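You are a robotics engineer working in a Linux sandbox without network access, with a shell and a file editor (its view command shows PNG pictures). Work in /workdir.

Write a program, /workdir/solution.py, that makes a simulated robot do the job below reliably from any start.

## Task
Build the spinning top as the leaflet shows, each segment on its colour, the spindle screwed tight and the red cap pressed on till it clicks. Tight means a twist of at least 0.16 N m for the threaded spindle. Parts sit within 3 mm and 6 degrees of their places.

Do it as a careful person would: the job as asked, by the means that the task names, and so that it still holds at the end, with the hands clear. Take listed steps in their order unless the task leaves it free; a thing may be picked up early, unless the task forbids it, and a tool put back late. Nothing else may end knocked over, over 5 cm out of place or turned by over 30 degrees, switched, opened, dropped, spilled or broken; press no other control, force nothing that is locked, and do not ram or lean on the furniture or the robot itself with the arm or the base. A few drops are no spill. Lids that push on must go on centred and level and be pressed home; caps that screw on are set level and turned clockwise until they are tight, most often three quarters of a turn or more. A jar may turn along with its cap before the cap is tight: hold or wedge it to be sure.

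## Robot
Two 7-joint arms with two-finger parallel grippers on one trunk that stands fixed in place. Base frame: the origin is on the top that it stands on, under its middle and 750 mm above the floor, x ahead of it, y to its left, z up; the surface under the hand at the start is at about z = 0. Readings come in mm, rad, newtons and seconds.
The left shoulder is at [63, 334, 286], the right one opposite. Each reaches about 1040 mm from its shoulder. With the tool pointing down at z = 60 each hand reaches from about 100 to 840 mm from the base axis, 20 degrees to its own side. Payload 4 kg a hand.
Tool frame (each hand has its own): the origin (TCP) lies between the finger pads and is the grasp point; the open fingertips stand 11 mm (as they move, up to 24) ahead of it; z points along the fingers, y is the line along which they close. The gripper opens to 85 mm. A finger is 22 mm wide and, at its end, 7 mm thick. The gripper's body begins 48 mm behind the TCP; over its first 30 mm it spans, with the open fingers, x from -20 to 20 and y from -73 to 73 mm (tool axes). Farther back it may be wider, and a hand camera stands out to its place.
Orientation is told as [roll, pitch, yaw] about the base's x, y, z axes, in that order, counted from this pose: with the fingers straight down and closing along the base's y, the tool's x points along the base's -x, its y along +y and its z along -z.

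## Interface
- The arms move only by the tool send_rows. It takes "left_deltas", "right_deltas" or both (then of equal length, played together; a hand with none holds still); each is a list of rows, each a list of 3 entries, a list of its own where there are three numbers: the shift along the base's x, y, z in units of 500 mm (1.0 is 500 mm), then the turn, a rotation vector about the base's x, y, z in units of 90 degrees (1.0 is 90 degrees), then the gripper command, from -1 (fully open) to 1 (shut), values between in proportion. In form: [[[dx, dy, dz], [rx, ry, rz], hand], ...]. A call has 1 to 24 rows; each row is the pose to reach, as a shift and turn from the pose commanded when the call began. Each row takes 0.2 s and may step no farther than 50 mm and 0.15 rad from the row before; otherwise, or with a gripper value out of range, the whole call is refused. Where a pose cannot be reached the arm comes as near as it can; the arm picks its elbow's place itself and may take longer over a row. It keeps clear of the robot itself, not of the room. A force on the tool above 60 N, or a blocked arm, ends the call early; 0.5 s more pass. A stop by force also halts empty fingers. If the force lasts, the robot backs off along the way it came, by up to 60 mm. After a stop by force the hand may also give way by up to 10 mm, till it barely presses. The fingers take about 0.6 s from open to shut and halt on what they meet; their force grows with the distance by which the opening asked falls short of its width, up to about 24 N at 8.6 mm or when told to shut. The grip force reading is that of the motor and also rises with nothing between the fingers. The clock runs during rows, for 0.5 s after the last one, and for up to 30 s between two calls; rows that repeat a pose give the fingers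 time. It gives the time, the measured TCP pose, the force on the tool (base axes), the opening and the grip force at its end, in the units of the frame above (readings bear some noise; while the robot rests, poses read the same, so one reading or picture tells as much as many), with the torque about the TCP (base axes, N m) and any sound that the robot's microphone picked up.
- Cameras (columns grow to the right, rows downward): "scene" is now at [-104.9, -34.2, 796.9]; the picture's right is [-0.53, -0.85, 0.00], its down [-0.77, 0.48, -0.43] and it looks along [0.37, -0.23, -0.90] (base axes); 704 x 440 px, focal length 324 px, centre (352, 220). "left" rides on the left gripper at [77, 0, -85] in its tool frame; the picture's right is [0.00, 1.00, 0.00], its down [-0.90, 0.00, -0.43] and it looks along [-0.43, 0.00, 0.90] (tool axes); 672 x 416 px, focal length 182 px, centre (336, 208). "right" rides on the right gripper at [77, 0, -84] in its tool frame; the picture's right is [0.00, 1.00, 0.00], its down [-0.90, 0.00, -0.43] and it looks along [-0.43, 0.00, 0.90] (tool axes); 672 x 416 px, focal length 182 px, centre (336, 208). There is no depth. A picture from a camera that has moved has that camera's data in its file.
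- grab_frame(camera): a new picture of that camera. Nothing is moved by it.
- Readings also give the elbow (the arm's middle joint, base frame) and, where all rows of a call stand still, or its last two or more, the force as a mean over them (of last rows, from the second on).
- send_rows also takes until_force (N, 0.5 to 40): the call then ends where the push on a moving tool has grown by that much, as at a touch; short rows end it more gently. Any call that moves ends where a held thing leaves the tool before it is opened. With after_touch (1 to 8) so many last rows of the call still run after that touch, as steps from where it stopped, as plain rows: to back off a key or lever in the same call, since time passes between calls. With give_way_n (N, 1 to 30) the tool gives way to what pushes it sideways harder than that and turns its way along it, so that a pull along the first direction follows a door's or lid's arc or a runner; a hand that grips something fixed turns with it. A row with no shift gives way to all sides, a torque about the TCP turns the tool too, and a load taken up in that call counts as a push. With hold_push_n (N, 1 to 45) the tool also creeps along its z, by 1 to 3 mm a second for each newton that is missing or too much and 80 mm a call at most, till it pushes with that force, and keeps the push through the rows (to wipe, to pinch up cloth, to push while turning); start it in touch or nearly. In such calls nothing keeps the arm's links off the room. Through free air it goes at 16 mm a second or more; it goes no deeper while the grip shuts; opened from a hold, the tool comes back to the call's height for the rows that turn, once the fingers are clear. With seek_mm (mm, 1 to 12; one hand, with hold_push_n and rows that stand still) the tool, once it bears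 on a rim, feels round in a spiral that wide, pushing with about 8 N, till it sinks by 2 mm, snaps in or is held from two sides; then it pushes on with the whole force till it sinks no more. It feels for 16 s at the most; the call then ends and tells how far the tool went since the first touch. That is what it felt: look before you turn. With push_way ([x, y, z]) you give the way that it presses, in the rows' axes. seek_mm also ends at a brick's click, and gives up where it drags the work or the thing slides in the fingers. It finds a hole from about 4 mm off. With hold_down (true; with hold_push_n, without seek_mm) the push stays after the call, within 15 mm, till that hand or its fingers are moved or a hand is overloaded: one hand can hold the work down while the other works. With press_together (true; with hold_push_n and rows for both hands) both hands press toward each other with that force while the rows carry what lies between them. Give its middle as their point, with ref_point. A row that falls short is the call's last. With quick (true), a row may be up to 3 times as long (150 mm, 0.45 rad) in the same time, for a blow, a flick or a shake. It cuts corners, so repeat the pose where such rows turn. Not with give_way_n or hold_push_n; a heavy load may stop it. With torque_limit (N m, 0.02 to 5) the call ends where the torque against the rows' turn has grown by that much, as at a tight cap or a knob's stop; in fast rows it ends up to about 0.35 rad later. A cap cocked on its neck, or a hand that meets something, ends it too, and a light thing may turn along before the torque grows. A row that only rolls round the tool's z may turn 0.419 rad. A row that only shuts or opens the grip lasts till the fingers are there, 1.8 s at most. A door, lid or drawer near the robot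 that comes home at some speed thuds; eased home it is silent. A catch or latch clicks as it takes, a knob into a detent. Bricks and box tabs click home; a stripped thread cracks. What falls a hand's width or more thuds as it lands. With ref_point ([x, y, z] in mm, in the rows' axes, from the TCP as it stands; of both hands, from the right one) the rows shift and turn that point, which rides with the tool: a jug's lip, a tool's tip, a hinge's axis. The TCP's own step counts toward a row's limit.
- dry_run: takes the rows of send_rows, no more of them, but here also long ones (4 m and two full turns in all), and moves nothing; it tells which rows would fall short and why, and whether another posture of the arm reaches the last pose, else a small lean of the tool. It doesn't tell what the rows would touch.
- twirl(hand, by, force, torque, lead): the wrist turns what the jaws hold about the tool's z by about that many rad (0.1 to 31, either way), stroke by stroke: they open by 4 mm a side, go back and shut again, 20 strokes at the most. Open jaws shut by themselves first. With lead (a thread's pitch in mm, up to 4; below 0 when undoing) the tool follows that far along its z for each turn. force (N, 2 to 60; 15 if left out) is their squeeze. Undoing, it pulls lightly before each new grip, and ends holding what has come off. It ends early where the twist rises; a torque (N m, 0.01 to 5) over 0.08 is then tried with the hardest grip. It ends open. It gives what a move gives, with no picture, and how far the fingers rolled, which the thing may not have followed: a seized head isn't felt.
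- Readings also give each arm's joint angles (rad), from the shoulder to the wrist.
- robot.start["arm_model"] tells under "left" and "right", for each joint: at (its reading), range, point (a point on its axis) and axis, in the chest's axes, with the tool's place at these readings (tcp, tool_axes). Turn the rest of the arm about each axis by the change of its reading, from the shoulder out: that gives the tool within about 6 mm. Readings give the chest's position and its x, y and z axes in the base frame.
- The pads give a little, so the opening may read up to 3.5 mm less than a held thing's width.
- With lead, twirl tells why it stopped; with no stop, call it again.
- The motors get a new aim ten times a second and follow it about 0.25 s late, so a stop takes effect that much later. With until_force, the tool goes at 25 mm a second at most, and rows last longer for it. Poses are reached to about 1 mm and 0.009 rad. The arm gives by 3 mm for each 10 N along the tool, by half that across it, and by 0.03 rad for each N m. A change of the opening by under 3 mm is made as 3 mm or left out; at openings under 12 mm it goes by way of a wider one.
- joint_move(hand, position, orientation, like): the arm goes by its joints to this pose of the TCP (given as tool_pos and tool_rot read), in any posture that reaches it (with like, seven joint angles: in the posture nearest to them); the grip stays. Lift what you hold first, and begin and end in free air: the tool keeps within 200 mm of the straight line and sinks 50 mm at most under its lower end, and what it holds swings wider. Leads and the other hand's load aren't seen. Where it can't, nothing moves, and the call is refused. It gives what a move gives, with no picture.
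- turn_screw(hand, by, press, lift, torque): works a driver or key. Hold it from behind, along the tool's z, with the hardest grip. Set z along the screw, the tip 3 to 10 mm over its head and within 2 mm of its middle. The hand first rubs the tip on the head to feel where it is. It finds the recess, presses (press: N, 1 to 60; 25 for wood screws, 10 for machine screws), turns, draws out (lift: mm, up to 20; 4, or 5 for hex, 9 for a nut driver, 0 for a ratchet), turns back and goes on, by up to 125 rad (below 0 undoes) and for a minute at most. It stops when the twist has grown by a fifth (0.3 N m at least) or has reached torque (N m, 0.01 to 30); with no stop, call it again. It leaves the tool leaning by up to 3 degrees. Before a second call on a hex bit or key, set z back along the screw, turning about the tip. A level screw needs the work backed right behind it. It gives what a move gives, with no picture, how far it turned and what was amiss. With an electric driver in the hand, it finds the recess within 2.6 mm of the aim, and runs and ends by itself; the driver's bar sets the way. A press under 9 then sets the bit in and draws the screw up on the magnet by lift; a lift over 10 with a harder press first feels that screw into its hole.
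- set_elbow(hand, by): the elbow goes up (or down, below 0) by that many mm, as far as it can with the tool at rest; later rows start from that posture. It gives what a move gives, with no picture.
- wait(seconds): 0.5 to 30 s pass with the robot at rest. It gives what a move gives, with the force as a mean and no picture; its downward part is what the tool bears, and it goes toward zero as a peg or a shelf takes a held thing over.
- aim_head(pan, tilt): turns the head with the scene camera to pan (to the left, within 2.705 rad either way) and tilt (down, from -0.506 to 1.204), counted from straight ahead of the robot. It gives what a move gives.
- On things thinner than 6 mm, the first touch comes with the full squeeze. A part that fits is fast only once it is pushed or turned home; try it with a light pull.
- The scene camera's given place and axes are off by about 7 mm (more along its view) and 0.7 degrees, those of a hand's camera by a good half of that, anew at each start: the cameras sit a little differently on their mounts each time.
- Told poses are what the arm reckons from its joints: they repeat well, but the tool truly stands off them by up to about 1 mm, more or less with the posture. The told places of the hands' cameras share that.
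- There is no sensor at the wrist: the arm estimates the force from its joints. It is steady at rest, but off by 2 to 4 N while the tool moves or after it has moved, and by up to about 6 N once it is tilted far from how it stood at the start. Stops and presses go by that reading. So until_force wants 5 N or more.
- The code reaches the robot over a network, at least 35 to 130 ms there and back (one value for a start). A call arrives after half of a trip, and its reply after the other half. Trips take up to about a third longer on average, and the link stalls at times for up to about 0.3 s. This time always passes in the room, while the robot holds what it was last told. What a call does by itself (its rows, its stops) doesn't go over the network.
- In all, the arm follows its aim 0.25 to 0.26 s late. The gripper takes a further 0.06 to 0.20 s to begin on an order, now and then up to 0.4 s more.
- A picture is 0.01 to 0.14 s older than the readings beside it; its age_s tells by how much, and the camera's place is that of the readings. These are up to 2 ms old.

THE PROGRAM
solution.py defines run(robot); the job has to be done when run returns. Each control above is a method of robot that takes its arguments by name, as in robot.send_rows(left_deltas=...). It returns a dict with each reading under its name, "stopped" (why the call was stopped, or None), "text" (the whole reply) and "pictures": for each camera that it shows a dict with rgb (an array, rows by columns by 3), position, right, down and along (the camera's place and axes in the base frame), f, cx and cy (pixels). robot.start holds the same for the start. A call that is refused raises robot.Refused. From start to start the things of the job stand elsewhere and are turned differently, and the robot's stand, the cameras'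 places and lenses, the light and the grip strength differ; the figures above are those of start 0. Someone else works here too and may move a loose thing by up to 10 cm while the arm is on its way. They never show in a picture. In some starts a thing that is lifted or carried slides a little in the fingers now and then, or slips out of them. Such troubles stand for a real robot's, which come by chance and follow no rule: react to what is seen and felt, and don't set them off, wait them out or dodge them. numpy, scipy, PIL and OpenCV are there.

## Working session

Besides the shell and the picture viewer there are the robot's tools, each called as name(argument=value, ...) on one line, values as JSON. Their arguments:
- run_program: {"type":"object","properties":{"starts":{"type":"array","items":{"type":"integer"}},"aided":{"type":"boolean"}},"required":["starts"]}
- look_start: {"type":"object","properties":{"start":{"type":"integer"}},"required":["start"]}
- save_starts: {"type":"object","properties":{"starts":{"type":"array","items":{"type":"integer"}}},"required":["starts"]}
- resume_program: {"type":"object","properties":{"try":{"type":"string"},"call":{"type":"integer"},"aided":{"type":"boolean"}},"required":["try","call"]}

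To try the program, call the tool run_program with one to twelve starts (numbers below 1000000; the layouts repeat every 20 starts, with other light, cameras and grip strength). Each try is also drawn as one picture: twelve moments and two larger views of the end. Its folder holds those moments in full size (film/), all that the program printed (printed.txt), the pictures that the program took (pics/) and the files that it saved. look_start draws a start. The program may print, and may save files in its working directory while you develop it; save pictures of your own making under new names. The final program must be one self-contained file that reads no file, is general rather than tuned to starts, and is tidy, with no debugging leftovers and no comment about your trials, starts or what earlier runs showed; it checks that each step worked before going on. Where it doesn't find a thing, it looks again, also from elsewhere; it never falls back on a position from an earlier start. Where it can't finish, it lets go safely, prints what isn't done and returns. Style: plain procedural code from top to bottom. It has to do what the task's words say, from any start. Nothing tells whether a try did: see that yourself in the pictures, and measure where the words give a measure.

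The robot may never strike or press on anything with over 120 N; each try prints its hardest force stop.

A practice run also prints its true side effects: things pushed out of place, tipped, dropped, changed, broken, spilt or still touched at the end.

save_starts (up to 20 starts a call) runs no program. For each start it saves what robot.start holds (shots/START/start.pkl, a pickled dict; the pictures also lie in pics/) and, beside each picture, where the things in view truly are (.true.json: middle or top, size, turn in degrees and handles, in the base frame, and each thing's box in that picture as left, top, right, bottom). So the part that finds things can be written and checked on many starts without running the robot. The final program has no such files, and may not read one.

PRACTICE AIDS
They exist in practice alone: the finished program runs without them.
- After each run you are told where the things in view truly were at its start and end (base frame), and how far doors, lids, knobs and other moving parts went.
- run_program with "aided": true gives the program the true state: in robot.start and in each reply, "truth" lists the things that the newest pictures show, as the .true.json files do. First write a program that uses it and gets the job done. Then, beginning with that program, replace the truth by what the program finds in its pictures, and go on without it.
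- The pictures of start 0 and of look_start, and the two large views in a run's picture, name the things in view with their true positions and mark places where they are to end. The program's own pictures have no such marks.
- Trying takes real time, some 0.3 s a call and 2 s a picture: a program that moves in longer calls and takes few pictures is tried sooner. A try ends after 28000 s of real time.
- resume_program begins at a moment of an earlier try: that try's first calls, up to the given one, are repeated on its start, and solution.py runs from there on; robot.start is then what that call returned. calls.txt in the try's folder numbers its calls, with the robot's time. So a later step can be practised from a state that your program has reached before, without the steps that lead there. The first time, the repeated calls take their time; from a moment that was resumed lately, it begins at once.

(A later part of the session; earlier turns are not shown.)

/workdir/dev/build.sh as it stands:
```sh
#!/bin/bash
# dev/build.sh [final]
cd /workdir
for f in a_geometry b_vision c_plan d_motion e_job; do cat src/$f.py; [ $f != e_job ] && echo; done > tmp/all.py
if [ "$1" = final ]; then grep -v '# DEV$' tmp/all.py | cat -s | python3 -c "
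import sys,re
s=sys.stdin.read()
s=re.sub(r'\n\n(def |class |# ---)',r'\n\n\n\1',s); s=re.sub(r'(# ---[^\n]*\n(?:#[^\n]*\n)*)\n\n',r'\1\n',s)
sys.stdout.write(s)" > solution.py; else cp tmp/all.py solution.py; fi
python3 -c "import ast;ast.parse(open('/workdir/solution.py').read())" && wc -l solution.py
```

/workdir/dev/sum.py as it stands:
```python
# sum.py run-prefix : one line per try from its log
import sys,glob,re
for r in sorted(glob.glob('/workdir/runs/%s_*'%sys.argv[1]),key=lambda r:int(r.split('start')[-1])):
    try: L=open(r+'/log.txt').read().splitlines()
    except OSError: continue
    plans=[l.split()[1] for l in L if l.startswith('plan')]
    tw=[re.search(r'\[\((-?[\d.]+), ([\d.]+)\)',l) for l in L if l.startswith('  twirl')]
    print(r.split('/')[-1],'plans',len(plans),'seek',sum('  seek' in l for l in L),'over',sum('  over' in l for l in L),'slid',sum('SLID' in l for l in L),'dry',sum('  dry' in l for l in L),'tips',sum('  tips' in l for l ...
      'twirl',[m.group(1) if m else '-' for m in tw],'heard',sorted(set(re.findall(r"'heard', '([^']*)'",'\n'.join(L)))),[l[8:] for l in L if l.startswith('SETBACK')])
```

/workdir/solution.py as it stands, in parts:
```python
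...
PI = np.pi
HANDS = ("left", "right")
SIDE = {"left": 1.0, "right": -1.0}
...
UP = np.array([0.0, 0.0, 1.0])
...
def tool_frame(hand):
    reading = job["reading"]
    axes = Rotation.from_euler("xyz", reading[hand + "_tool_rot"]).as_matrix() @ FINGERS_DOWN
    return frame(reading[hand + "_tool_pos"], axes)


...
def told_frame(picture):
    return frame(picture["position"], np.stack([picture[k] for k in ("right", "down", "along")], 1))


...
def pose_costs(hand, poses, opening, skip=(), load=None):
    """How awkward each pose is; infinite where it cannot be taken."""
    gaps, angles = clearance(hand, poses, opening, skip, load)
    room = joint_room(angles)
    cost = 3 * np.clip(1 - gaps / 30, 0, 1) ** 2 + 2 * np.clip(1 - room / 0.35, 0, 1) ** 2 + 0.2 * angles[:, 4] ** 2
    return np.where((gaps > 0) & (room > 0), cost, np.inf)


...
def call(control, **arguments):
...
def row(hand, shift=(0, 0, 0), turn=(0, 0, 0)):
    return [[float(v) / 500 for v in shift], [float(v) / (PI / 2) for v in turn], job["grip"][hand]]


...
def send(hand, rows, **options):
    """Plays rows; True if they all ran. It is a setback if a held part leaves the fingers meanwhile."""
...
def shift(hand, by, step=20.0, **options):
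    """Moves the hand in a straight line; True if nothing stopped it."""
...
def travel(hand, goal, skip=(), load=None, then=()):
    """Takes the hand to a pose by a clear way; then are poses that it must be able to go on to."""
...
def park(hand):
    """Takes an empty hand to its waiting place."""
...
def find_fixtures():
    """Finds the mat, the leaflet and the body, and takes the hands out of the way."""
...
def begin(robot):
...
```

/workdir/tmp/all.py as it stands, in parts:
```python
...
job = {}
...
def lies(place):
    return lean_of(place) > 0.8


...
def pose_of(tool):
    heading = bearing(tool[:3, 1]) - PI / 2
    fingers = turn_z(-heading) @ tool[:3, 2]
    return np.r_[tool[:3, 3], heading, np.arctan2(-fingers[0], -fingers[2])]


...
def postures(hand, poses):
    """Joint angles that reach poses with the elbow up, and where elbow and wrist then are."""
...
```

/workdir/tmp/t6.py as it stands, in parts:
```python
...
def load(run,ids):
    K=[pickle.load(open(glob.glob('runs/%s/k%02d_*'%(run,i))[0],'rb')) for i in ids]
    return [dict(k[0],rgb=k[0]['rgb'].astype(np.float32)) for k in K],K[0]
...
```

```bash
cd /workdir; python3 dev/sum.py 022; grep -n -A62 "^plan yellow" runs/022_start21/log.txt | cut -c1-230 | head -100
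```

```text
022_start20 plans 12 seek 0 over 8 slid 0 dry 0 tips 0 twirl ['94.0', '-114.0', '-78.0', '-83.0'] heard ['snap'] []
022_start21 plans 12 seek 4 over 15 slid 4 dry 0 tips 0 twirl ['-154.0', '-43.0', '74.0', '74.0'] heard ['snap'] ['the yellow does not go down into its seat 248.4', 'the yellow does not go down into its seat 324.8']
022_start22 plans 10 seek 0 over 8 slid 1 dry 0 tips 0 twirl ['76.0', '-165.0', '-57.0', '-58.0'] heard ['snap'] []
022_start23 plans 13 seek 2 over 8 slid 1 dry 0 tips 0 twirl ['-158.0', '-18.0', '40.0', '36.0'] heard ['snap'] []
022_start24 plans 15 seek 0 over 8 slid 3 dry 110 tips 0 twirl ['-35.0', '76.0', '-163.0', '-168.0'] heard ['snap', 'thud'] ['the yellow slipped out of the fingers 225.6', 'the lid slipped out of the fingers 410.7', 'the sleeve slipped out of the fingers 944.6']
022_start25 plans 15 seek 2 over 8 slid 2 dry 0 tips 0 twirl ['116.0', '-102.0', '-48.0', '-51.0'] heard ['snap'] ['the ballast slipped out of the fingers 197.4']
022_start26 plans 10 seek 1 over 8 slid 2 dry 25 tips 0 twirl ['116.0', '-43.0', '41.0', '37.0'] heard ['snap'] []
022_start27 plans 16 seek 0 over 8 slid 0 dry 0 tips 0 twirl ['-121.0', '33.0', '65.0', '66.0'] heard ['snap'] []
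022_start28 plans 10 seek 1 over 8 slid 1 dry 0 tips 0 twirl ['-111.0', '41.0', '73.0', '71.0'] heard ['snap'] []
022_start29 plans 15 seek 0 over 8 slid 2 dry 0 tips 0 twirl ['-152.0', '-32.0', '64.0', '61.0'] heard ['snap', 'thud'] ['the ballast slipped out of the fingers 129.8', 'the sleeve slipped out of the fingers 783.7']
022_start30 plans 16 seek 1 over 9 slid 1 dry 15 tips 0 twirl ['-71.0', '69.0', '128.0', '124.0'] heard ['snap'] ['there is no free spot for the spindle 493.5']
022_start31 plans 11 seek 1 over 8 slid 2 dry 0 tips 1 twirl ['164.0', '-85.0', '32.0', '31.0'] heard ['snap'] ['the sleeve slipped out of the fingers 629.2']
32:plan yellow right 180 0 fit [352.32, 198.86, 34.0, -1.39, 0.0]
33-  measure yellow 1 [([356.16, 202.9, 0.0], -260, 0, 1.25), ([356.15, 202.89, 0.0], -260, 0, 1.25)] 204.9 ('TRUE', [353.0, 206.0, 10.0], 100.0, 0)
34-  closer [-0.31  0.02] 0.94 ('TRUE', [353.0, 206.0, 10.0], 100.0, 0)
35-  gripped 12.0 21.5 [-1.3 -0.1  0.1]
36-  held [-1.63  0.25 34.56] 0.88 ('TRUE', [-0.5, -1.6, -0.0], 0, -0.2)
37-  hold 12.0 0.48 0.57 [-0.   0.1  4.5] [ 0. -0. -0.] 221.8 ('TRUE', [-1.9, 0.5, 0.4], 0, -0.0) SLID
38-  body [ 0.04 -0.08] 0.1 1.0
39-  over [ 0.17 -0.29 20.47] 226.1
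40-  down [317.06 -26.36  69.56] [-0.5  1.1  0.9] and): the force on the tool changed by as muc 12.0 228.2
41-  down [316.92 -26.39  69.25] [-1.1  0.1  1.3] and): the force on the tool changed by as muc 12.0 229.3
42-  hold 12.0 0.58 0.56 [-0.   0.   0.7] [ 0.  0. -1.] 230.7 ('TRUE', [-1.9, -0.4, -5.3], 2, 0.8) 
43-  body [ 0.08 -0.13] 0.0 0.98
44-  over [-0.26  0.23 20.37] 235.3
45-  down [316.22 -26.79  68.65] [-1.8 -0.4  0.4] and): the force on the tool changed by as muc 12.0 237.5
46-  down [316.46 -27.06  67.76] [-1.2 -0.7 -0.4] and): the force on the tool changed by as muc 12.0 238.7
47-  hold 12.0 0.37 0.48 [-0.   0.   1.3] [-0.  0. -1.] 240.1 ('TRUE', [-2.4, -0.4, -5.3], 5, 1.8) 
48-  body [0.17 0.01] 0.1 1.0
49-  over [ 0.27  0.45 20.47] 243.7
50-  down [318.62 -25.39  68.95] [-1.3  0.5  0.8] and): the force on the tool changed by as muc 12.0 245.9
51-  down [318.72 -25.29  68.95] [-1.2 -0.2  0. ] and): the force on the tool changed by as muc 12.0 247.1
52-SETBACK the yellow does not go down into its seat 248.4
53-  aside [296.17 141.01  39.11   3.67   0.  ]
54-  hold 12.0 0.51 0.76 [-0.  -0.   0.4] [-0.  0. -2.] 253.1 ('TRUE', [-1.7, -0.0, -5.1], 4, 1.3) SLID
55-  down [ 0.13 -0.31 -1.06] [-1.5  0.3  0.4] False
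56-  away [array([295.8 , 140.3 , 127.2 ,  -2.62,   0.01])] 262.0
57-  rests [(' segment', [294.0, -70.0, 74.0], -90.0, 0), (' segment', [300.0, 143.0, 10.0], 32.0, 0), (' segment', [79.0, 75.0, 10.0], 80.0, 0)]
58-search ['yellow'] {'lid': [249.0, -194.0], 'blue': [80.0, 68.0], 'cap': [187.0, -395.0], 'sleeve': [188.0, 36.0], 'yellow': [295.0, 137.0], 'spindle': [386.0, -367.0]}
59:plan yellow right 180 0 fit [294.78, 137.38, 34.0, 3.64, 0.0]
60-  measure yellow 1 [([297.63, 140.94, 0.0], 32, 0, 1.25), ([297.63, 140.92, 0.0], 32, 0, 1.25)] 284.4 ('TRUE', [300.0, 143.0, 10.0], 32.0, 0)
61-  closer [ 0.15 -0.19] 1.0 ('TRUE', [300.0, 143.0, 10.0], 32.0, 0)
62-  gripped 12.0 21.9 [-0.2 -0.5 -0.5]
63-  held [-3.41  0.27 33.94] 0.77 ('TRUE', [-1.2, 0.3, -0.0], 0, 0.0)
64-  hold 12.0 0.69 0.61 [ 0.   0.  -0.4] [-0. -0.  0.] 298.9 ('TRUE', [-1.3, -0.1, -0.4], 0, 0.1) 
65-  body [ 0.09 -0.21] 0.1 1.0
66-  over [ 0.49 -0.04 19.56] 302.7
67-  down [318.01 -26.12  74.04] [ 0.1 -0.4  0.1] and): the force on the tool changed by as muc 12.0 304.5
68-  down [318.19 -25.89  74.04] [-1.7  1.3  0.2] and): the force on the tool changed by as muc 12.0 305.7
69-  hold 12.0 0.63 0.57 [ 0.   0.  -0.5] [-0. -0.  0.] 306.9 ('TRUE', [-2.7, 0.2, 0.4], 0, -0.4) 
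70-  body [0.18 0.09] 0.1 1.0
71-  over [ 0.15  0.59 19.86] 310.7
72-  down [316.87 -26.36  74.24] [-1.2 -1.3 -0.3] and): the force on the tool changed by as muc 12.0 312.3
73-  down [317.07 -26.16  74.24] [-0.2  0.2  0.4] and): the force on the tool changed by as muc 12.0 313.5
74-  hold 12.0 0.71 0.67 [ 0.   0.  -0.7] [-0.  0.  0.] 314.6 ('TRUE', [-2.1, -0.0, -0.1], 0, -0.3) 
75-  body [0.12 0.01] 0.1 1.0
76-  over [-0.13 -0.34 19.86] 320.8
77-  down [318.31 -25.52  74.04] [0.2 1.  1.8] and): the force on the tool changed by as muc 12.0 322.5
78-  down [318.31 -25.52  74.04] [-0.4  1.1  1.7] and): the force on the tool changed by as muc 12.0 323.6
79-SETBACK the yellow does not go down into its seat 324.8
80-  aside [297.6  141.79  34.04   3.67   0.01]
81-  hold 12.0 0.71 0.79 [-0.1  0.1  4.9] [-0. -0. -0.] 329.5 ('TRUE', [-1.4, -0.1, -0.3], 0, 0.1) SLID
82-  down [-0.4  -1.09 -1.81] [-0.3  0.  -0.8] False
83-  away [array([296.5 , 140.8 , 127.3 ,  -2.62,   0.01])] 337.6
84-  rests [(' segment', [294.0, -70.0, 74.0], -90.0, 0), (' segment', [300.0, 142.0, 10.0], 30.0, 0), (' segment', [79.0, 75.0, 10.0], 80.0, 0)]
85-search ['yellow'] {'lid': [249.0, -194.0], 'blue': [80.0, 68.0], 'cap': [187.0, -395.0], 'sleeve': [188.0, 36.0], 'yellow': [295.0, 137.0], 'spindle': [387.0, -366.0]}
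86:plan yellow left 180 0 fit [295.18, 136.95, 34.0, 3.64, 0.0]
87-  measure yellow 1 [([294.82, 139.06, 0.0], 29, 0, 1.25), ([294.82, 139.05, 0.0], 29, 0, 1.25)] 354.4 ('TRUE', [300.0, 142.0, 10.0], 30.0, 0)
88-  closer [-0.5  -0.29] 1.0 ('TRUE', [300.0, 142.0, 10.0], 30.0, 0)
89-  gripped 12.0 21.1 [ 1.   0.2 -0.3]
90-  held [ 0.78  0.15 33.86] 0.8 ('TRUE', [0.9, -0.6, -0.0], 0, 0.5)
91-  hold 12.0 0.68 0.68 [ 0.  -0.  -1.2] [-0. -0. -0.] 366.9 ('TRUE', [1.0, -0.5, 0.1], 1, -0.1) 
92-  body [-0.28 -0.02] -0.0 1.0
93-  over [-0.63  0.22 20.02] 371.4
94-  down [314.19 -27.18  64.03] [1.  0.2 0.1] nd): the force on the tool changed by as much 12.0 374.0
95-  after [-0.48 -0.01 64.  ] 0.89 ('TRUE', [319.0, -24.0, 74.0], 30.0, 0)
96-  colour 0.85
97-search ['blue'] {'lid': [249.0, -194.0], 'blue': [79.0, 68.0], 'cap': [187.0, -395.0], 'sleeve': [188.0, 36.0], 'spindle': [386.0, -367.0]}
98-plan blue right 180 0 fit [79.27, 68.3, 34.0, 4.59, 0.0]
99-  measure blue 1 [([79.45, 71.44, 0.0], 80, 0, 1.25), ([79.44, 71.44, 0.0], 80, 0, 1.25)] 393.6 ('TRUE', [79.0, 75.0, 10.0], 80.0, 0)
100-  closer [ 0.02 -0.1 ] 0.87 ('TRUE', [79.0, 75.0, 10.0], 80.0, 0)
101-  gripped 12.0 21.5 [-1.5  0.5  0.7]
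102-  held [-2.38  0.44 33.85] 0.74 ('TRUE', [-0.8, -0.7, -0.0], 0, 0.3)
103-  hold 12.0 0.94 0.94 [-0.  0.  0.] [-0.  0.  0.] 405.4 ('TRUE', [0.8, -0.9, 0.6], 0, -0.4) 
104-  body [-0.03  0.21] 0.0 1.0
105-  over [-0.21 -0.38 20.06] 410.0
106-  down [272.5  -26.77  64.14] [-1.1 -1.4  0.2] and): the force on the tool changed by as muc 12.0 412.4
107-  after [ 0.72 -0.18 64.  ] 0.67 ('TRUE', [267.0, -24.0, 74.0], 150.0, 0)
108-  colour 0.88
109-search ['lid'] {'lid': [249.0, -194.0], 'cap': [187.0, -395.0], 'sleeve': [188.0, 36.0], 'spindle': [387.0, -366.0]}
110-plan lid left 0 0 fit [248.84, -193.94, 47.11, 0.25, 0.0]
111-  measure lid 1 [([248.3, -194.3, 0.0], 13, 0, 1.16), ([248.32, -194.29, 0.0], 13, 0, 1.16)] 436.1 ('TRUE', [249.0, -194.0, 18.0], -48.0, 0)
112-  closer [0.49 0.34] 0.51 ('TRUE', [249.0, -194.0, 18.0], -48.0, 0)
113-  gripped 25.2 21.9 [ 1.3  0.7 -0.1]
114-  held [ 0.31  0.39 46.82] 0.57 ('TRUE', [-0.5, -0.2, -0.0], 0, -60.7)
115-  hold 25.2 0.33 0.37 [-0.  -0.  -0.9] [-0.  0.  0.] 449.6 ('TRUE', [0.8, -1.0, -0.1], 0, -60.7) 
116-  body [-0.17  0.11] 0.2 0.97
117-  over [ 0.06 -0.63 56.47] 451.6
118-  down [292.97 -40.19  67.98] [0.3 1.1 0.4] and): the force on the tool changed by as muc 25.2 456.5
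119-  after [ 0.15 -0.22 68.  ] 0.86 ('TRUE', [294.0, -40.0, 86.0], 90.0, 0)
120-search ['spindle'] {'cap': [187.0, -395.0], 'sleeve': [188.0, 36.0], 'spindle': [387.0, -366.0]}
121-plan spindle right 180 -30 70 [429.71, -371.78, 28.71, 3.01, -0.52]
122-  measure spindle 1 [([388.45, -368.65, 15.64], -5, 100, 1.24), ([388.5, -368.7, 15.64], -4, 100, 1.23)] 477.7 ('TRUE', [419.0, -372.0, 10.0], -29.0, 100)
123-  closer [-0.22 -0.1 ] 0.95 ('TRUE', [419.0, -372.0, 10.0], -29.0, 100)
124-  gripped 10.1 22.0 [ 1.7 -1.  -0.5]
125-  held [-33.9    0.33  33.5 ] 0.84 ('TRUE', [-1.6, 0.4, 0.8], 100, 150.5)
126-  aside [ 382.51 -550.41   43.36    0.52    1.22]
127-  hold 10.1 1.00 0.97 [ 0.5  0.  -0.2] [-0.  0. -0.] 502.8 ('TRUE', [1.1, 0.9, 1.1], 0, -174.1) 
128-  down [-0.11  0.41 -1.56] [2.5 1.5 0.9] False
129-plan spindle right 345 0 fit [365.11, -559.49, 27.52, 3.4, 0.0]
130-  measure spindle 1 [([365.98, -560.83, 0.0], 6, 0, 1.25), ([365.95, -560.84, 0.0], -150, 0, 1.25)] 525.8 ('TRUE', [364.0, -561.0, 33.0], 36.0, 0)
131-  closer [-0.09  0.33] 0.99 ('TRUE', [364.0, -561.0, 33.0], 36.0, 0)
```

```bash
cd /workdir && grep -A45 "^plan spindle" runs/022_start30/log.txt | cut -c1-260 | head -70
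```

```text
plan spindle left 180 -30 70 [111.91, -132.73, 28.71, 2.51, -0.52]
  measure spindle 1 [([74.52, -107.25, 15.64], -35, 100, 1.22), ([74.6, -107.28, 15.64], -35, 100, 1.22)] 487.4 ('TRUE', [102.0, -126.0, 10.0], -97.0, 100)
  closer [-0.52  0.55] 0.9 ('TRUE', [102.0, -126.0, 10.0], -97.0, 100)
  gripped 10.1 24.1 [0.1 1.3 2. ]
  held [-31.15  -0.44  34.39] 0.83 ('TRUE', [0.9, -0.6, -0.6], 100, 116.5)
  dry left hand would fall short: row 10, 13 (row 10: the arm would meet the robot's body; short by 7.0 mm and 0.052 rad; another posture of the arm reaches the last pose) [ 109.7  -132.6    59.1    -3.76   -0.53] [ 344.17 -274.81   41.11    2.88    1.22] [-1.
  dry left hand would fall short: row 10, 13, 15 (row 10: the arm would meet the robot's body; short by 16.0 mm and 0.105 rad; another posture of the arm reaches the last pose) [ 109.7  -132.6    59.1    -3.76   -0.53] [ 344.17 -274.81   41.11    2.88    1.22]
  dry left hand would fall short: row 12, 15 (row 12: the arm would meet the robot's body; short by 15.0 mm and 0.105 rad; another posture of the arm reaches the last pose) [ 109.7  -132.6    84.55   -3.76   -0.53] [ 344.17 -274.81   41.11    2.88    1.22] [-1
  dry left hand would fall short: row 11, 14, 17 (row 11: the arm would meet the robot's body; short by 6.0 mm and 0.035 rad; another posture of the arm reaches the last pose) [ 109.7  -132.6    84.55   -3.76   -0.53] [ 344.17 -274.81   41.11    2.88    1.22] 
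  dry left hand would fall short: row 13, 16, 19 (row 13: the arm would meet the robot's body; short by 16.0 mm and 0.105 rad; another posture of the arm reaches the last pose) [ 109.7  -132.6    84.33   -3.76   -0.53] [ 344.17 -274.81   41.11    2.88    1.22]
  no travel left [ 109.7  -132.6    59.1    -3.76   -0.53] [ 344.17 -274.81   66.11    2.88    1.22] [46.47 18.8 ]
  dry left hand would fall short: row 10, 12, 14, 15 (row 10: the arm would meet the robot's body; short by 12.0 mm and 0.105 rad; another posture of the arm reaches the last pose) [ 109.7  -132.6    59.1    -3.76   -0.53] [ 274.17 -239.81   41.11    2.88    1
  dry left hand would fall short: row 9, 12, 13, 14, 16, 17, 18, 19, 20 (row 9: the arm would meet the robot's body; short by 5.0 mm and 0.052 rad; another posture of the arm reaches the last pose) [ 109.7  -132.6    59.1    -3.76   -0.53] [ 274.17 -239.81   4
  dry left hand would fall short: row 11, 14, 15, 16 (row 11: the arm would meet the robot's body; short by 12.0 mm and 0.105 rad; another posture of the arm reaches the last pose) [ 109.7  -132.6    84.55   -3.76   -0.53] [ 274.17 -239.81   41.11    2.88    1
  dry left hand would fall short: row 11, 13, 15, 16, 17, 18, 19, 20, 21, 22, 23 (row 11: the arm would meet the robot's body; short by 12.0 mm and 0.105 rad; another posture of the arm reaches the last pos [ 109.7  -132.6    84.55   -3.76   -0.53] [ 274.17 -2
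  dry left hand would fall short: row 13, 15, 17, 18, 19, 20, 21 (row 13: the arm would meet the robot's body; short by 17.0 mm and 0.157 rad; another posture of the arm reaches the last pose) [ 109.7  -132.6    84.33   -3.76   -0.53] [ 274.17 -239.81   41.11 
  no travel left [ 109.7  -132.6    59.1    -3.76   -0.53] [ 274.17 -239.81   66.11    2.88    1.22] [46.47 28.  ]
  dry left hand would fall short: row 10, 13, 15 (row 10: the arm would meet the robot's body; short by 14.0 mm and 0.105 rad; another posture of the arm reaches the last pose) [ 109.7  -132.6    59.1    -3.76   -0.53] [ 309.17 -274.81   41.11    2.88    1.22]
  dry left hand would fall short: row 9, 12, 14, 15 (row 9: the arm would meet the robot's body; short by 7.0 mm and 0.052 rad; another posture of the arm reaches the last pose) [ 109.7  -132.6    59.1    -3.76   -0.53] [ 309.17 -274.81   41.11    2.88    1.22
  dry left hand would fall short: row 11, 14, 16 (row 11: the arm would meet the robot's body; short by 5.0 mm and 0.035 rad; another posture of the arm reaches the last pose) [ 109.7  -132.6    84.55   -3.76   -0.53] [ 309.17 -274.81   41.11    2.88    1.22] 
  dry left hand would fall short: row 11, 14, 16, 18 (row 11: the arm would meet the robot's body; short by 14.0 mm and 0.105 rad; another posture of the arm reaches the last pose) [ 109.7  -132.6    84.55   -3.76   -0.53] [ 309.17 -274.81   41.11    2.88    1
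  dry left hand would fall short: row 13, 16, 18 (row 13: the arm would meet the robot's body; short by 21.0 mm and 0.157 rad; another posture of the arm reaches the last pose) [ 109.7  -132.6    84.33   -3.76   -0.53] [ 309.17 -274.81   41.11    2.88    1.22]
  no travel left [ 109.7  -132.6    59.1    -3.76   -0.53] [ 309.17 -274.81   66.11    2.88    1.22] [46.47 10.21]
SETBACK there is no free spot for the spindle 493.5
  aside [ 131.67 -140.38   29.67    3.14   -0.53]
  hold 10.1 0.67 0.53 [0.1 0.  0.2] [ 0. -0. -0.] 503.7 ('TRUE', [1.6, -0.8, -1.7], 100, 118.2) 
  down [ 0.43 -0.22 -0.67] [-1.2  1.5  3. ] False
  away [array([ 147.4 , -140.2 ,  114.4 ,   -3.14,   -0.52])] 513.3
  rests [(' spindle', [123.0, -148.0, 10.0], -77.0, 100)]
search ['spindle'] {'sleeve': [-64.0, -241.0], 'spindle': [91.0, -153.0], 'cap': [186.0, -284.0]}
plan spindle right 180 -35 65 [136.31, -146.31, 28.37, 3.29, -0.61]
  measure spindle 1 [([89.78, -152.46, 15.64], 8, 100, 1.17)] 535.2 ('TRUE', [123.0, -148.0, 10.0], -77.0, 100)
  closer [-1.34  0.04] 0.82 ('TRUE', [123.0, -148.0, 10.0], -77.0, 100)
  gripped 10.1 23.9 [-1.1 -0.3  2. ]
  held [-27.86   0.87  36.95] 0.85 ('TRUE', [1.3, 0.5, -1.0], 100, 94.7)
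  aside [239.36 146.45  40.91   2.88   1.13]
  hold 10.1 0.69 0.66 [ 0.1  0.  -0. ] [0. 0. 0.] 553.3 ('TRUE', [1.1, 0.4, -0.6], 1, -120.9) 
  down [-0.16  0.45  0.19] [-2.7  0.2  5.6] False
plan spindle right 0 0 fit [260.1, 140.13, 27.52, -0.26, 0.0]
  measure spindle 1 [([257.73, 142.44, 0.0], -3, 0, 1.21), ([257.76, 142.45, 0.0], -15, 0, 1.21)] 575.8 ('TRUE', [259.0, 141.0, 33.0], -137.0, 0)
  closer [ 0.13 -0.19] 0.95 ('TRUE', [259.0, 141.0, 33.0], -137.0, 0)
  gripped 26.3 23.8 [0.4 1.3 2.2]
  held [ 0.22  0.92 27.46] 0.82 ('TRUE', [-1.3, -0.9, -0.0], 0, -121.9)
  hold 26.3 0.84 0.89 [-0.   0.1 -0.5] [-0. -0. -0.] 594.4 ('TRUE', [-0.9, 1.2, 0.3], 0, -122.1) 
  over [ 0.31  0.23 19.98] 598.1
  down [143.75  11.3  111.14] [2.5 1.8 2.7] and): the force on the tool changed by as muc 26.3 600.3
  start [142.7   11.   138.6   -1.57   0.  ] [1.328, 0.339, -0.005, 2.073, 0.009, 0.724, 0.227]
    > twirl [('fingers rolled', 16.406), ('strokes', 6)] 665.4
  twirl None 16.4 [143.3   10.3  137.3    0.87  -0.01] [2.039, 0.459, 0.949, 2.098, -0.499, 0.826, -3.058] [(-71.0, 141.0), (-91.0, 62.0)]
    > twirl [('fingers rolled', 16.406), ('strokes', 6)] 740.1
  twirl None 16.4 [143.4   10.2  133.9    0.86  -0.01] [2.028, 0.459, 0.939, 2.11, -0.513, 0.806, -3.056] [(69.0, 139.0), (-94.0, 63.0)]
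    > twirl [('fingers rolled', 5.533), ('strokes', 4)] 780.7
  twirl the twist at the wrist rose to the torque asked for 5.5 [143.2    9.9  132.3   -3.11  -0.01] [1.47, 0.351, 0.19, 2.087, -0.112, 0.709, -1.173] [(128.0, 137.0), (-92.0, 62.0)]
    > twirl [('fingers rolled', 0.698), ('strokes', 2)] 801.9
  twirl the twist at the wrist rose to the torque asked for 0.7 [143.5   10.8  132.1   -2.39  -0.  ] [1.307, 0.356, -0.023, 2.077, 0.012, 0.71, -0.583] [(124.0, 138.0), (-94.0, 63.0)]
  after [ -0.21   0.03 104.32] 1.0 ('TRUE', [143.0, 10.0, 138.0], 124.0, 0)
  colour 0.77
search ['sleeve'] {'sleeve': [-64.0, -241.0], 'cap': [186.0, -284.0]}
plan sleeve left 0 0 fit [-63.95, -241.35, 38.25, 0.0, 0.0]
  measure sleeve 1 [([-68.83, -240.25, 0.0], -3, 0, 1.18), ([-68.76, -240.19, 0.0], 0, 0, 1.13)] 831.5 ('TRUE', [-68.0, -240.0, 19.0], 8.0, 0)
  closer [ 0.01 -0.08] 0.96 ('TRUE', [-68.0, -240.0, 19.0], 8.0, 0)
  gripped 21.6 24.0 [-0.9  3.   1.6]
  held [ 0.09 -0.57 38.77] 1.0 ('TRUE', [-0.8, 0.8, -0.0], 0, 8.0)
  hold 21.6 0.83 0.83 [-0.  -0.   0.1] [ 0. -0. -0.] 853.0 ('TRUE', [-0.6, -0.1, 0.1], 0, 7.6) 
  over [ 0.09  0.19 65.12] 855.1
  down [142.41   9.81 120.44] [0.2 1.9 3.7] and): the force on the tool changed by as muc 21.6 860.7
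  after [ -0.17  -0.27 120.  ] 0.62 ('TRUE', [143.0, 10.0, 140.0], 112.0, 0)
  colour 0.61
search ['cap'] {'cap': [186.0, -284.0]}
plan cap left 165 0 fit [185.99, -283.6, 27.02, 2.83, 0.0]
```

```bash
cd /workdir && cat > tmp/t8.py <<'E'
exec(open('/workdir/dev/lib.py').read())
for r in sorted(glob.glob('runs/022_*'))+['runs/020_start13']:
  fs=sorted(glob.glob(r+'/k*.pkl'),key=lambda f:int(f.split('/')[2][1:].split('_')[0]))
  for f0,f in zip(fs,fs[1:]):
    if 'grip' not in f: continue
    v,n,p,b=pickle.load(open(f,'rb')); v0,_,p0,_=pickle.load(open(f0,'rb'))
    h=np.linalg.inv(v['tool'])@p; ps=pose_of(v['tool'])
    if abs(ps[4])>0.1 or lies(p): continue
    if abs(h[0,3])>1.1:
        job.update(b); 
        print(f[5:],v['camera'],'held',h[:3,3],'tool',v['tool'][:3,3],'z',(v['tool'][:3,2]*57.3)[:2],'heading %.2f'%ps[3],'off',(v['tool']-p)[:2,3],'closer off',(v0['tool']-p)[:2,3],postures(v['camera'],[ps])[0][0])
E
python3 tmp/t8.py; sed -n '/^1[2-4][0-9] /p' runs/022_start21/calls.txt | head -0; grep -n "28[4-9]\.\|29[0-4]\." runs/022_start21/calls.txt
```

```text
022_start21/k13_yellow_grip.pkl right held [-1.63  0.25 34.56] tool [356.92 204.51  34.57] z [-0.15  0.34] heading -1.40 off [-0.44  1.35] closer off [0.   2.14] [ 1.07  0.98  0.    1.17 -0.    0.98  0.68]
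022_start21/k20_yellow_grip.pkl right held [-3.41  0.27 33.94] tool [300.57 142.35  33.96] z [0.21 0.24] heading -2.58 off [2.62 1.9 ] closer off [1.96 2.56] [ 1.11  0.83  0.    1.54  0.    0.77 -0.55]
022_start21/k32_blue_grip.pkl right held [-2.38  0.44 33.85] tool [81.09 73.33 33.86] z [-0.09  0.32] heading -1.75 off [0.04 2.23] closer off [0.01 1.71] [ 1.53  0.66  0.    1.99  0.    0.49 -0.13]
022_start21/k46_spindle_grip.pkl right held [-3.13  0.47 27.08] tool [ 368.89 -560.15   27.09] z [0.2  0.33] heading -2.88 off [2.81 1.1 ] closer off [2.97 1.66] [-0.64  0.64  0.    2.08 -0.01  0.42  0.91]
022_start22/k09_red_grip.pkl left held [-1.34  0.49 33.83] tool [420.31 283.71  33.83] z [0.11 0.15] heading -2.28 off [0.44 1.24] closer off [-0.03  1.14] [ 0.14  0.6   0.    2.14  0.01  0.4  -1.01]
022_start22/k19_blue_grip.pkl right held [ 1.3  -0.43 33.57] tool [ 64.4  122.55  33.57] z [0.39 0.13] heading -2.44 off [-0.95 -1.25] closer off [-1.11 -0.51] [ 1.57  0.72  0.    1.82  0.01  0.6  -0.88]
022_start24/k08_red_grip.pkl left held [ 1.24 -0.53 33.94] tool [414.56 377.98  33.94] z [-0.13  0.05] heading -0.99 off [ 1.2  -0.78] closer off [1.54 0.65] [-0.12  0.6   0.    2.16  0.    0.39 -2.03]
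022_start24/k29_blue_grip.pkl right held [-1.85  0.3  34.98] tool [129.69 126.89  34.97] z [-0.16 -0.19] heading -2.29 off [1.09 1.7 ] closer off [1.02 1.54] [ 1.43  0.73  0.    1.78 -0.    0.63 -0.57]
022_start25/k24_red_grip.pkl right held [ 1.98 -1.33 33.6 ] tool [249.84 311.66  33.6 ] z [-0.1   0.13] heading -2.51 off [-0.75 -2.32] closer off [ 0.42 -1.62] [ 1.29  1.14  0.    0.83 -0.    1.18 -0.65]
022_start26/k23_lid_grip.pkl right held [-1.32 -1.21 46.76] tool [ 527.45 -288.76   46.76] z [-0.18 -0.11] heading -4.71 off [-1.05 -1.24] closer off [-0.47 -0.62] [ 0.1   0.71  0.    1.77  0.    0.66 -1.67]
022_start26/k36_spindle_grip.pkl right held [-1.6  -1.18 27.55] tool [ 540.54 -177.46   27.56] z [-0.15 -0.  ] heading -4.44 off [-0.64 -1.85] closer off [-0.3  -2.33] [ 0.32  0.8   0.    1.65 -0.    0.69 -1.62]
022_start27/k08_red_grip.pkl right held [ 2.33 -0.89 34.14] tool [174.62 200.5   34.15] z [ 0.05 -0.21] heading -2.57 off [-1.51 -1.88] closer off [-0.64 -2.39] [ 1.36  0.86  0.    1.47 -0.    0.81 -0.79]
022_start29/k06_ballast_grip.pkl right held [ 2.87  0.09 34.34] tool [  7.73 126.94  34.33] z [0.19 0.08] heading -2.57 off [-2.57 -1.52] closer off [-2.55 -1.84] [ 1.69  0.73  0.    1.79  0.01  0.62 -1.12]
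022_start29/k15_ballast_grip.pkl right held [ 1.78 -0.1  33.78] tool [ 68.77 103.34  33.79] z [ 0.15 -0.17] heading -1.26 off [ 0.55 -1.57] closer off [-0.59 -1.35] [1.56 0.7  0.   1.88 0.   0.57 0.32]
022_start29/k30_blue_grip.pkl left held [-1.57  0.75 34.14] tool [489.3  250.21  34.14] z [-0.14  0.21] heading -2.05 off [0.14 1.62] closer off [-0.17  1.93] [ 0.2   0.69  0.    1.89  0.    0.56 -1.29]
022_start29/k48_spindle_grip.pkl right held [ 2.72  0.05 26.99] tool [115.62 139.81  26.99] z [0.08 0.08] heading -3.15 off [-2.76  0.03] closer off [-2.24  1.22] [ 1.46  0.76  0.    1.75  0.    0.63 -1.47]
022_start29/k69_sleeve_grip.pkl right held [ 2.56 -0.04 38.01] tool [256.54 210.31  38.  ] z [ 0.12 -0.12] heading -3.41 off [-2.56  0.72] closer off [-2.19 -0.17] [ 1.23  0.91  0.    1.34  0.    0.89 -1.5 ]
022_start30/k10_ballast_grip.pkl right held [-1.17  0.85 34.83] tool [119.16 141.13  34.83] z [-0.06  0.01] heading -0.79 off [-1.39  0.23] closer off [-0.62 -1.13] [ 1.45  0.75  0.    1.74 -0.    0.65  0.9 ]
022_start30/k25_yellow_grip.pkl right held [ 1.45  0.82 33.96] tool [220.36 210.24  33.97] z [-0.03 -0.13] heading -2.11 off [-1.43 -0.76] closer off [-1.2  -0.93] [ 1.29  0.9   0.    1.38 -0.    0.86 -0.25]
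022_start30/k40_lid_grip.pkl right held [ 1.23  0.99 46.51] tool [ 363.56 -417.2    46.51] z [ 0.26 -0.25] heading 0.79 off [1.36 0.38] closer off [ 1.3  -0.16] [-0.27  0.51  0.    2.29 -0.    0.34 -2.08]
022_start31/k03_ballast_grip.pkl right held [-2.27  0.12 34.21] tool [391.31 -20.32  34.21] z [ 0.09 -0.38] heading -3.09 off [2.21 0.46] closer off [ 1.42 -0.88] [ 0.76  0.72  0.    1.83  0.    0.6  -0.71]
022_start31/k08_red_grip.pkl right held [-1.38  0.14 34.33] tool [203.11 288.89  34.33] z [-0.17 -0.09] heading -4.11 off [ 1.   -1.01] closer off [ 1.88 -0.57] [ 1.35  1.05  0.    1.04 -0.    1.06 -2.32]
022_start31/k32_spindle_grip.pkl right held [-1.37  0.13 27.15] tool [ 437.53 -629.6    27.15] z [-0.01  0.15] heading -2.36 off [0.88 0.99] closer off [1.42 1.13] [-0.67  0.76  0.    1.74 -0.    0.63  1.45]
022_start31/k58_cap_grip.pkl right held [-1.85  0.11 26.88] tool [ 397.61 -122.11   26.88] z [ 0.17 -0.17] heading -3.93 off [ 1.31 -1.15] closer off [ 1.46 -1.2 ] [ 0.57  0.66  0.    2.03  0.01  0.45 -1.36]
020_start13/k13_yellow_grip.pkl right held [-1.86 -0.1  34.31] tool [117.28 110.04  34.31] z [0.04 0.05] heading -2.01 off [0.85 1.61] closer off [0.59 1.82] [ 1.45  0.71  0.    1.85  0.    0.58 -0.31]
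020_start13/k41_spindle_grip.pkl right held [-2.23 -0.14 27.93] tool [122.18 140.31  27.93] z [-0.02  0.26] heading -3.14 off [ 2.24 -0.28] closer off [ 2.52 -0.13] [ 1.45  0.76  0.    1.74 -0.    0.64 -1.45]
180:180 284.4 s set_elbow
181:181 284.5 s grab_frame
182:182 287.1 s send_rows
183:183 287.1 s grab_frame
184:184 288.7 s send_rows
185:185 290.1 s send_rows
186:186 290.9 s send_rows
187:187 291.7 s send_rows
188:188 292.5 s send_rows
189:189 293.7 s send_rows
190:190 293.8 s grab_frame
191:191 294.8 s send_rows
192:192 294.9 s dry_run
```

```bash
cd /workdir && dev/build.sh && cat >> solution.py <<'E'

def run(robot):
    begin(robot)
    np.set_printoptions(precision=2, suppress=True, linewidth=200)
    def show(tag):
        for hand in HANDS:
            reply = robot.grab_frame(camera=hand)
            p = reply["pictures"][hand]; T = told_frame(p)
            rel = np.linalg.inv(tool_frame(hand)) @ T
            print(tag, hand, rel[:3, 3], np.degrees(Rotation.from_matrix(rel[:3, :3] @ job["tool in camera"][hand][:3, :3]).as_rotvec()), "det %.5f" % np.linalg.det(T[:3, :3]), [k for k in reply if k.startswith(hand)][:1])
    for hand in HANDS:
        print("start", hand, np.linalg.inv(job["tool in camera"][hand])[:3, 3], robot.start["pictures"][hand]["right"], robot.start["pictures"][hand]["along"])
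    show("still")
    for hand in HANDS:
        shift(hand, UP * 30)
    show("up")
    for hand in HANDS:
        send(hand, [row(hand, (0, 0, 0), (0, 0, 0.14 * k)) for k in range(1, 12)])
    show("turned")
E
```

```text
1829 solution.py
```

run_program(starts=[21,29], aided=true)

```text
start 21: the program ran to its end; ended at 8 s after 10 calls; force stops 0; side effects: none; picture: runs/023_start21/film.png
truly, at the start (base frame, mm): ballast weight middle [259.0, 285.0, 13.0], turned -94.0 degrees; colour segment middle [343.0, 124.0, 10.0], turned 68.0 degrees; colour segment middle [353.0, 206.0, 10.0], turned 100.0 degrees; colour segment middle [79.0, 75.0, 10.0], turned 80.0 degrees; dome lid middle [249.0, -194.0, 18.0], turned -48.0 degrees; grip sleeve middle [186.0, 37.0, 19.0], turned -27.0 degrees; threaded spindle middle [419.0, -372.0, 10.0], turned -29.0 degrees; end cap middle [186.0, -395.0, 11.0], turned -60.0 degrees; leaflet middle [550.0, -47.0, 133.0], turned -85.0 degrees; spinning top body middle [293.0, -40.0, 62.0], turned -90.0 degrees
truly, at the end (base frame, mm): ballast weight middle [259.0, 285.0, 13.0], turned -94.0 degrees; colour segment middle [343.0, 124.0, 10.0], turned 68.0 degrees; colour segment middle [353.0, 206.0, 10.0], turned 100.0 degrees; colour segment middle [79.0, 75.0, 10.0], turned 80.0 degrees; dome lid middle [249.0, -194.0, 18.0], turned -48.0 degrees; grip sleeve middle [186.0, 37.0, 19.0], turned -27.0 degrees; threaded spindle middle [419.0, -372.0, 10.0], turned -29.0 degrees; end cap middle [186.0, -395.0, 11.0], turned -60.0 degrees; leaflet middle [550.0, -47.0, 133.0], turned -85.0 degrees; spinning top body middle [293.0, -40.0, 62.0], turned -90.0 degrees
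start left [ 77.3  -0.1 -85.4] [0. 1. 0.] [ 0.43  0.   -0.9 ]
start right [ 75.83   0.05 -84.35] [-0.  1.  0.] [ 0.43  0.   -0.9 ]
still left [ 77.3  -0.1 -85.4] [-0.02  0.01 -0.  ] det 0.99999 []
still right [ 75.73  -0.25 -84.25] [-0.01 -0.03  0.06] det 1.00006 []
up left [ 77.4   -0.55 -85.6 ] [-0.02  0.03 -0.11] det 1.00000 []
up right [ 75.75   0.22 -84.23] [ 0.1   0.03 -0.05] det 0.99998 []
turned left [ 76.99   0.15 -85.15] [ 0.14 -0.06 -0.01] det 1.00000 []
turned right [ 76.75  -1.15 -84.73] [ 0.08 -0.28 -0.17] det 1.00008 []

start 29: the program ran to its end; ended at 8 s after 10 calls; force stops 0; side effects: none; picture: runs/023_start29/film.png
truly, at the start (base frame, mm): ballast weight middle [65.0, 133.0, 13.0], turned 54.0 degrees; colour segment middle [164.0, 82.0, 10.0], turned -86.0 degrees; colour segment middle [305.0, 254.0, 10.0], turned 103.0 degrees; colour segment middle [486.0, 245.0, 10.0], turned -118.0 degrees; dome lid middle [164.0, -134.0, 18.0], turned -147.0 degrees; grip sleeve middle [361.0, -269.0, 19.0], turned -37.0 degrees; threaded spindle middle [291.0, -120.0, 10.0], turned 138.0 degrees; end cap middle [306.0, -257.0, 11.0], turned -91.0 degrees; leaflet middle [566.0, -28.0, 133.0], turned -90.0 degrees; spinning top body middle [293.0, 10.0, 62.0], turned -90.0 degrees
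truly, at the end (base frame, mm): ballast weight middle [65.0, 133.0, 13.0], turned 54.0 degrees; colour segment middle [164.0, 82.0, 10.0], turned -86.0 degrees; colour segment middle [305.0, 254.0, 10.0], turned 103.0 degrees; colour segment middle [486.0, 245.0, 10.0], turned -118.0 degrees; dome lid middle [164.0, -134.0, 18.0], turned -147.0 degrees; grip sleeve middle [361.0, -269.0, 19.0], turned -37.0 degrees; threaded spindle middle [291.0, -120.0, 10.0], turned 138.0 degrees; end cap middle [306.0, -257.0, 11.0], turned -91.0 degrees; leaflet middle [566.0, -28.0, 133.0], turned -90.0 degrees; spinning top body middle [293.0, 10.0, 62.0], turned -90.0 degrees
start left [ 76.3   0.7 -85.1] [0. 1. 0.] [ 0.43  0.   -0.9 ]
start right [ 78.2   -0.14 -84.9 ] [-0.  1.  0.] [ 0.43  0.   -0.9 ]
still left [ 76.3   0.7 -85.2] [0.   0.   0.01] det 0.99998 []
still right [ 78.2   -0.24 -84.9 ] [ 0.02  0.01 -0.01] det 0.99999 []
up left [ 76.5   0.4 -85.4] [-0.01  0.03  0.  ] det 0.99999 []
up right [ 78.4   0.  -84.5] [-0.03 -0.03 -0.09] det 0.99996 []
turned left [ 76.59  -0.48 -85.41] [ 0.1   0.05 -0.03] det 1.00005 []
turned right [ 77.14   1.3  -84.61] [ 0.13  0.08 -0.08] det 0.99992 []
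```

```bash
cd /workdir && dev/build.sh && cat >> solution.py <<'E'

def run(robot):
    import pickle
    begin(robot)
    np.set_printoptions(precision=2, suppress=True, linewidth=200)
    job.update(hands=[], body={}, sightings=[], mount={camera: np.zeros(6) for camera in HANDS + ("scene",)})
    find_fixtures()
    send("left", [row("left")]); print({k: list(v.keys()) for k, v in job["reading"].get("pictures", {}).items()})
    data = []
    for hand in HANDS:
        s = SIDE[hand]
        for x, y, z, pitch in ((300, 0, 220, 0), (380, 300 * s, 120, 0), (150, -100 * s, 150, 0), (330, -200 * s, 150, 0), (330, 100 * s, 200, 0.6)):
            for heading in np.arange(4) * PI / 2:
                pose = np.r_[x, y, z, heading, pitch]
                if np.isfinite(pose_costs(hand, [pose], 85)[0]) and travel(hand, pose):
                    a = tool_frame(hand); p = robot.grab_frame(camera=hand)["pictures"][hand]
                    call("wait", seconds=0.5)
                    data.append((hand, pose, a, told_frame(p), tool_frame(hand)))
        park(hand)
    pickle.dump(data, open("pairs.pkl", "wb"))
E
```

```text
1829 solution.py
```

run_program(starts=[21,29], aided=true)

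```text
start 21: the program ran to its end; ended at 342 s after 218 calls; force stops 0; side effects: none; picture: runs/024_start21/film.png
truly, at the start (base frame, mm): ballast weight middle [259.0, 285.0, 13.0], turned -94.0 degrees; colour segment middle [343.0, 124.0, 10.0], turned 68.0 degrees; colour segment middle [353.0, 206.0, 10.0], turned 100.0 degrees; colour segment middle [79.0, 75.0, 10.0], turned 80.0 degrees; dome lid middle [249.0, -194.0, 18.0], turned -48.0 degrees; grip sleeve middle [186.0, 37.0, 19.0], turned -27.0 degrees; threaded spindle middle [419.0, -372.0, 10.0], turned -29.0 degrees; end cap middle [186.0, -395.0, 11.0], turned -60.0 degrees; leaflet middle [550.0, -47.0, 133.0], turned -85.0 degrees; spinning top body middle [293.0, -40.0, 62.0], turned -90.0 degrees
truly, at the end (base frame, mm): ballast weight middle [259.0, 285.0, 13.0], turned -94.0 degrees; colour segment middle [343.0, 124.0, 10.0], turned 68.0 degrees; colour segment middle [353.0, 206.0, 10.0], turned 100.0 degrees; colour segment middle [79.0, 75.0, 10.0], turned 80.0 degrees; dome lid middle [249.0, -194.0, 18.0], turned -48.0 degrees; grip sleeve middle [186.0, 37.0, 19.0], turned -27.0 degrees; threaded spindle middle [419.0, -372.0, 10.0], turned -29.0 degrees; end cap middle [186.0, -395.0, 11.0], turned -60.0 degrees; wafer cone middle [387.0, -782.0, 49.0], turned -90.0 degrees; wafer rim middle [277.0, -765.0, 9.0], turned -98.0 degrees
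{}

start 29: the program ran to its end; ended at 332 s after 217 calls; force stops 0; side effects: none; picture: runs/024_start29/film.png
truly, at the start (base frame, mm): ballast weight middle [65.0, 133.0, 13.0], turned 54.0 degrees; colour segment middle [164.0, 82.0, 10.0], turned -86.0 degrees; colour segment middle [305.0, 254.0, 10.0], turned 103.0 degrees; colour segment middle [486.0, 245.0, 10.0], turned -118.0 degrees; dome lid middle [164.0, -134.0, 18.0], turned -147.0 degrees; grip sleeve middle [361.0, -269.0, 19.0], turned -37.0 degrees; threaded spindle middle [291.0, -120.0, 10.0], turned 138.0 degrees; end cap middle [306.0, -257.0, 11.0], turned -91.0 degrees; leaflet middle [566.0, -28.0, 133.0], turned -90.0 degrees; spinning top body middle [293.0, 10.0, 62.0], turned -90.0 degrees
truly, at the end (base frame, mm): ballast weight middle [65.0, 133.0, 13.0], turned 54.0 degrees; colour segment middle [164.0, 82.0, 10.0], turned -86.0 degrees; colour segment middle [305.0, 254.0, 10.0], turned 103.0 degrees; colour segment middle [486.0, 245.0, 10.0], turned -118.0 degrees; dome lid middle [164.0, -134.0, 18.0], turned -147.0 degrees; grip sleeve middle [361.0, -269.0, 19.0], turned -37.0 degrees; threaded spindle middle [291.0, -120.0, 10.0], turned 138.0 degrees; end cap middle [306.0, -257.0, 11.0], turned -91.0 degrees; wafer cone middle [387.0, -732.0, 49.0], turned -90.0 degrees; wafer rim middle [277.0, -715.0, 9.0], turned -98.0 degrees; wafer cone middle [387.0, -800.0, 49.0], turned -90.0 degrees
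{}
```

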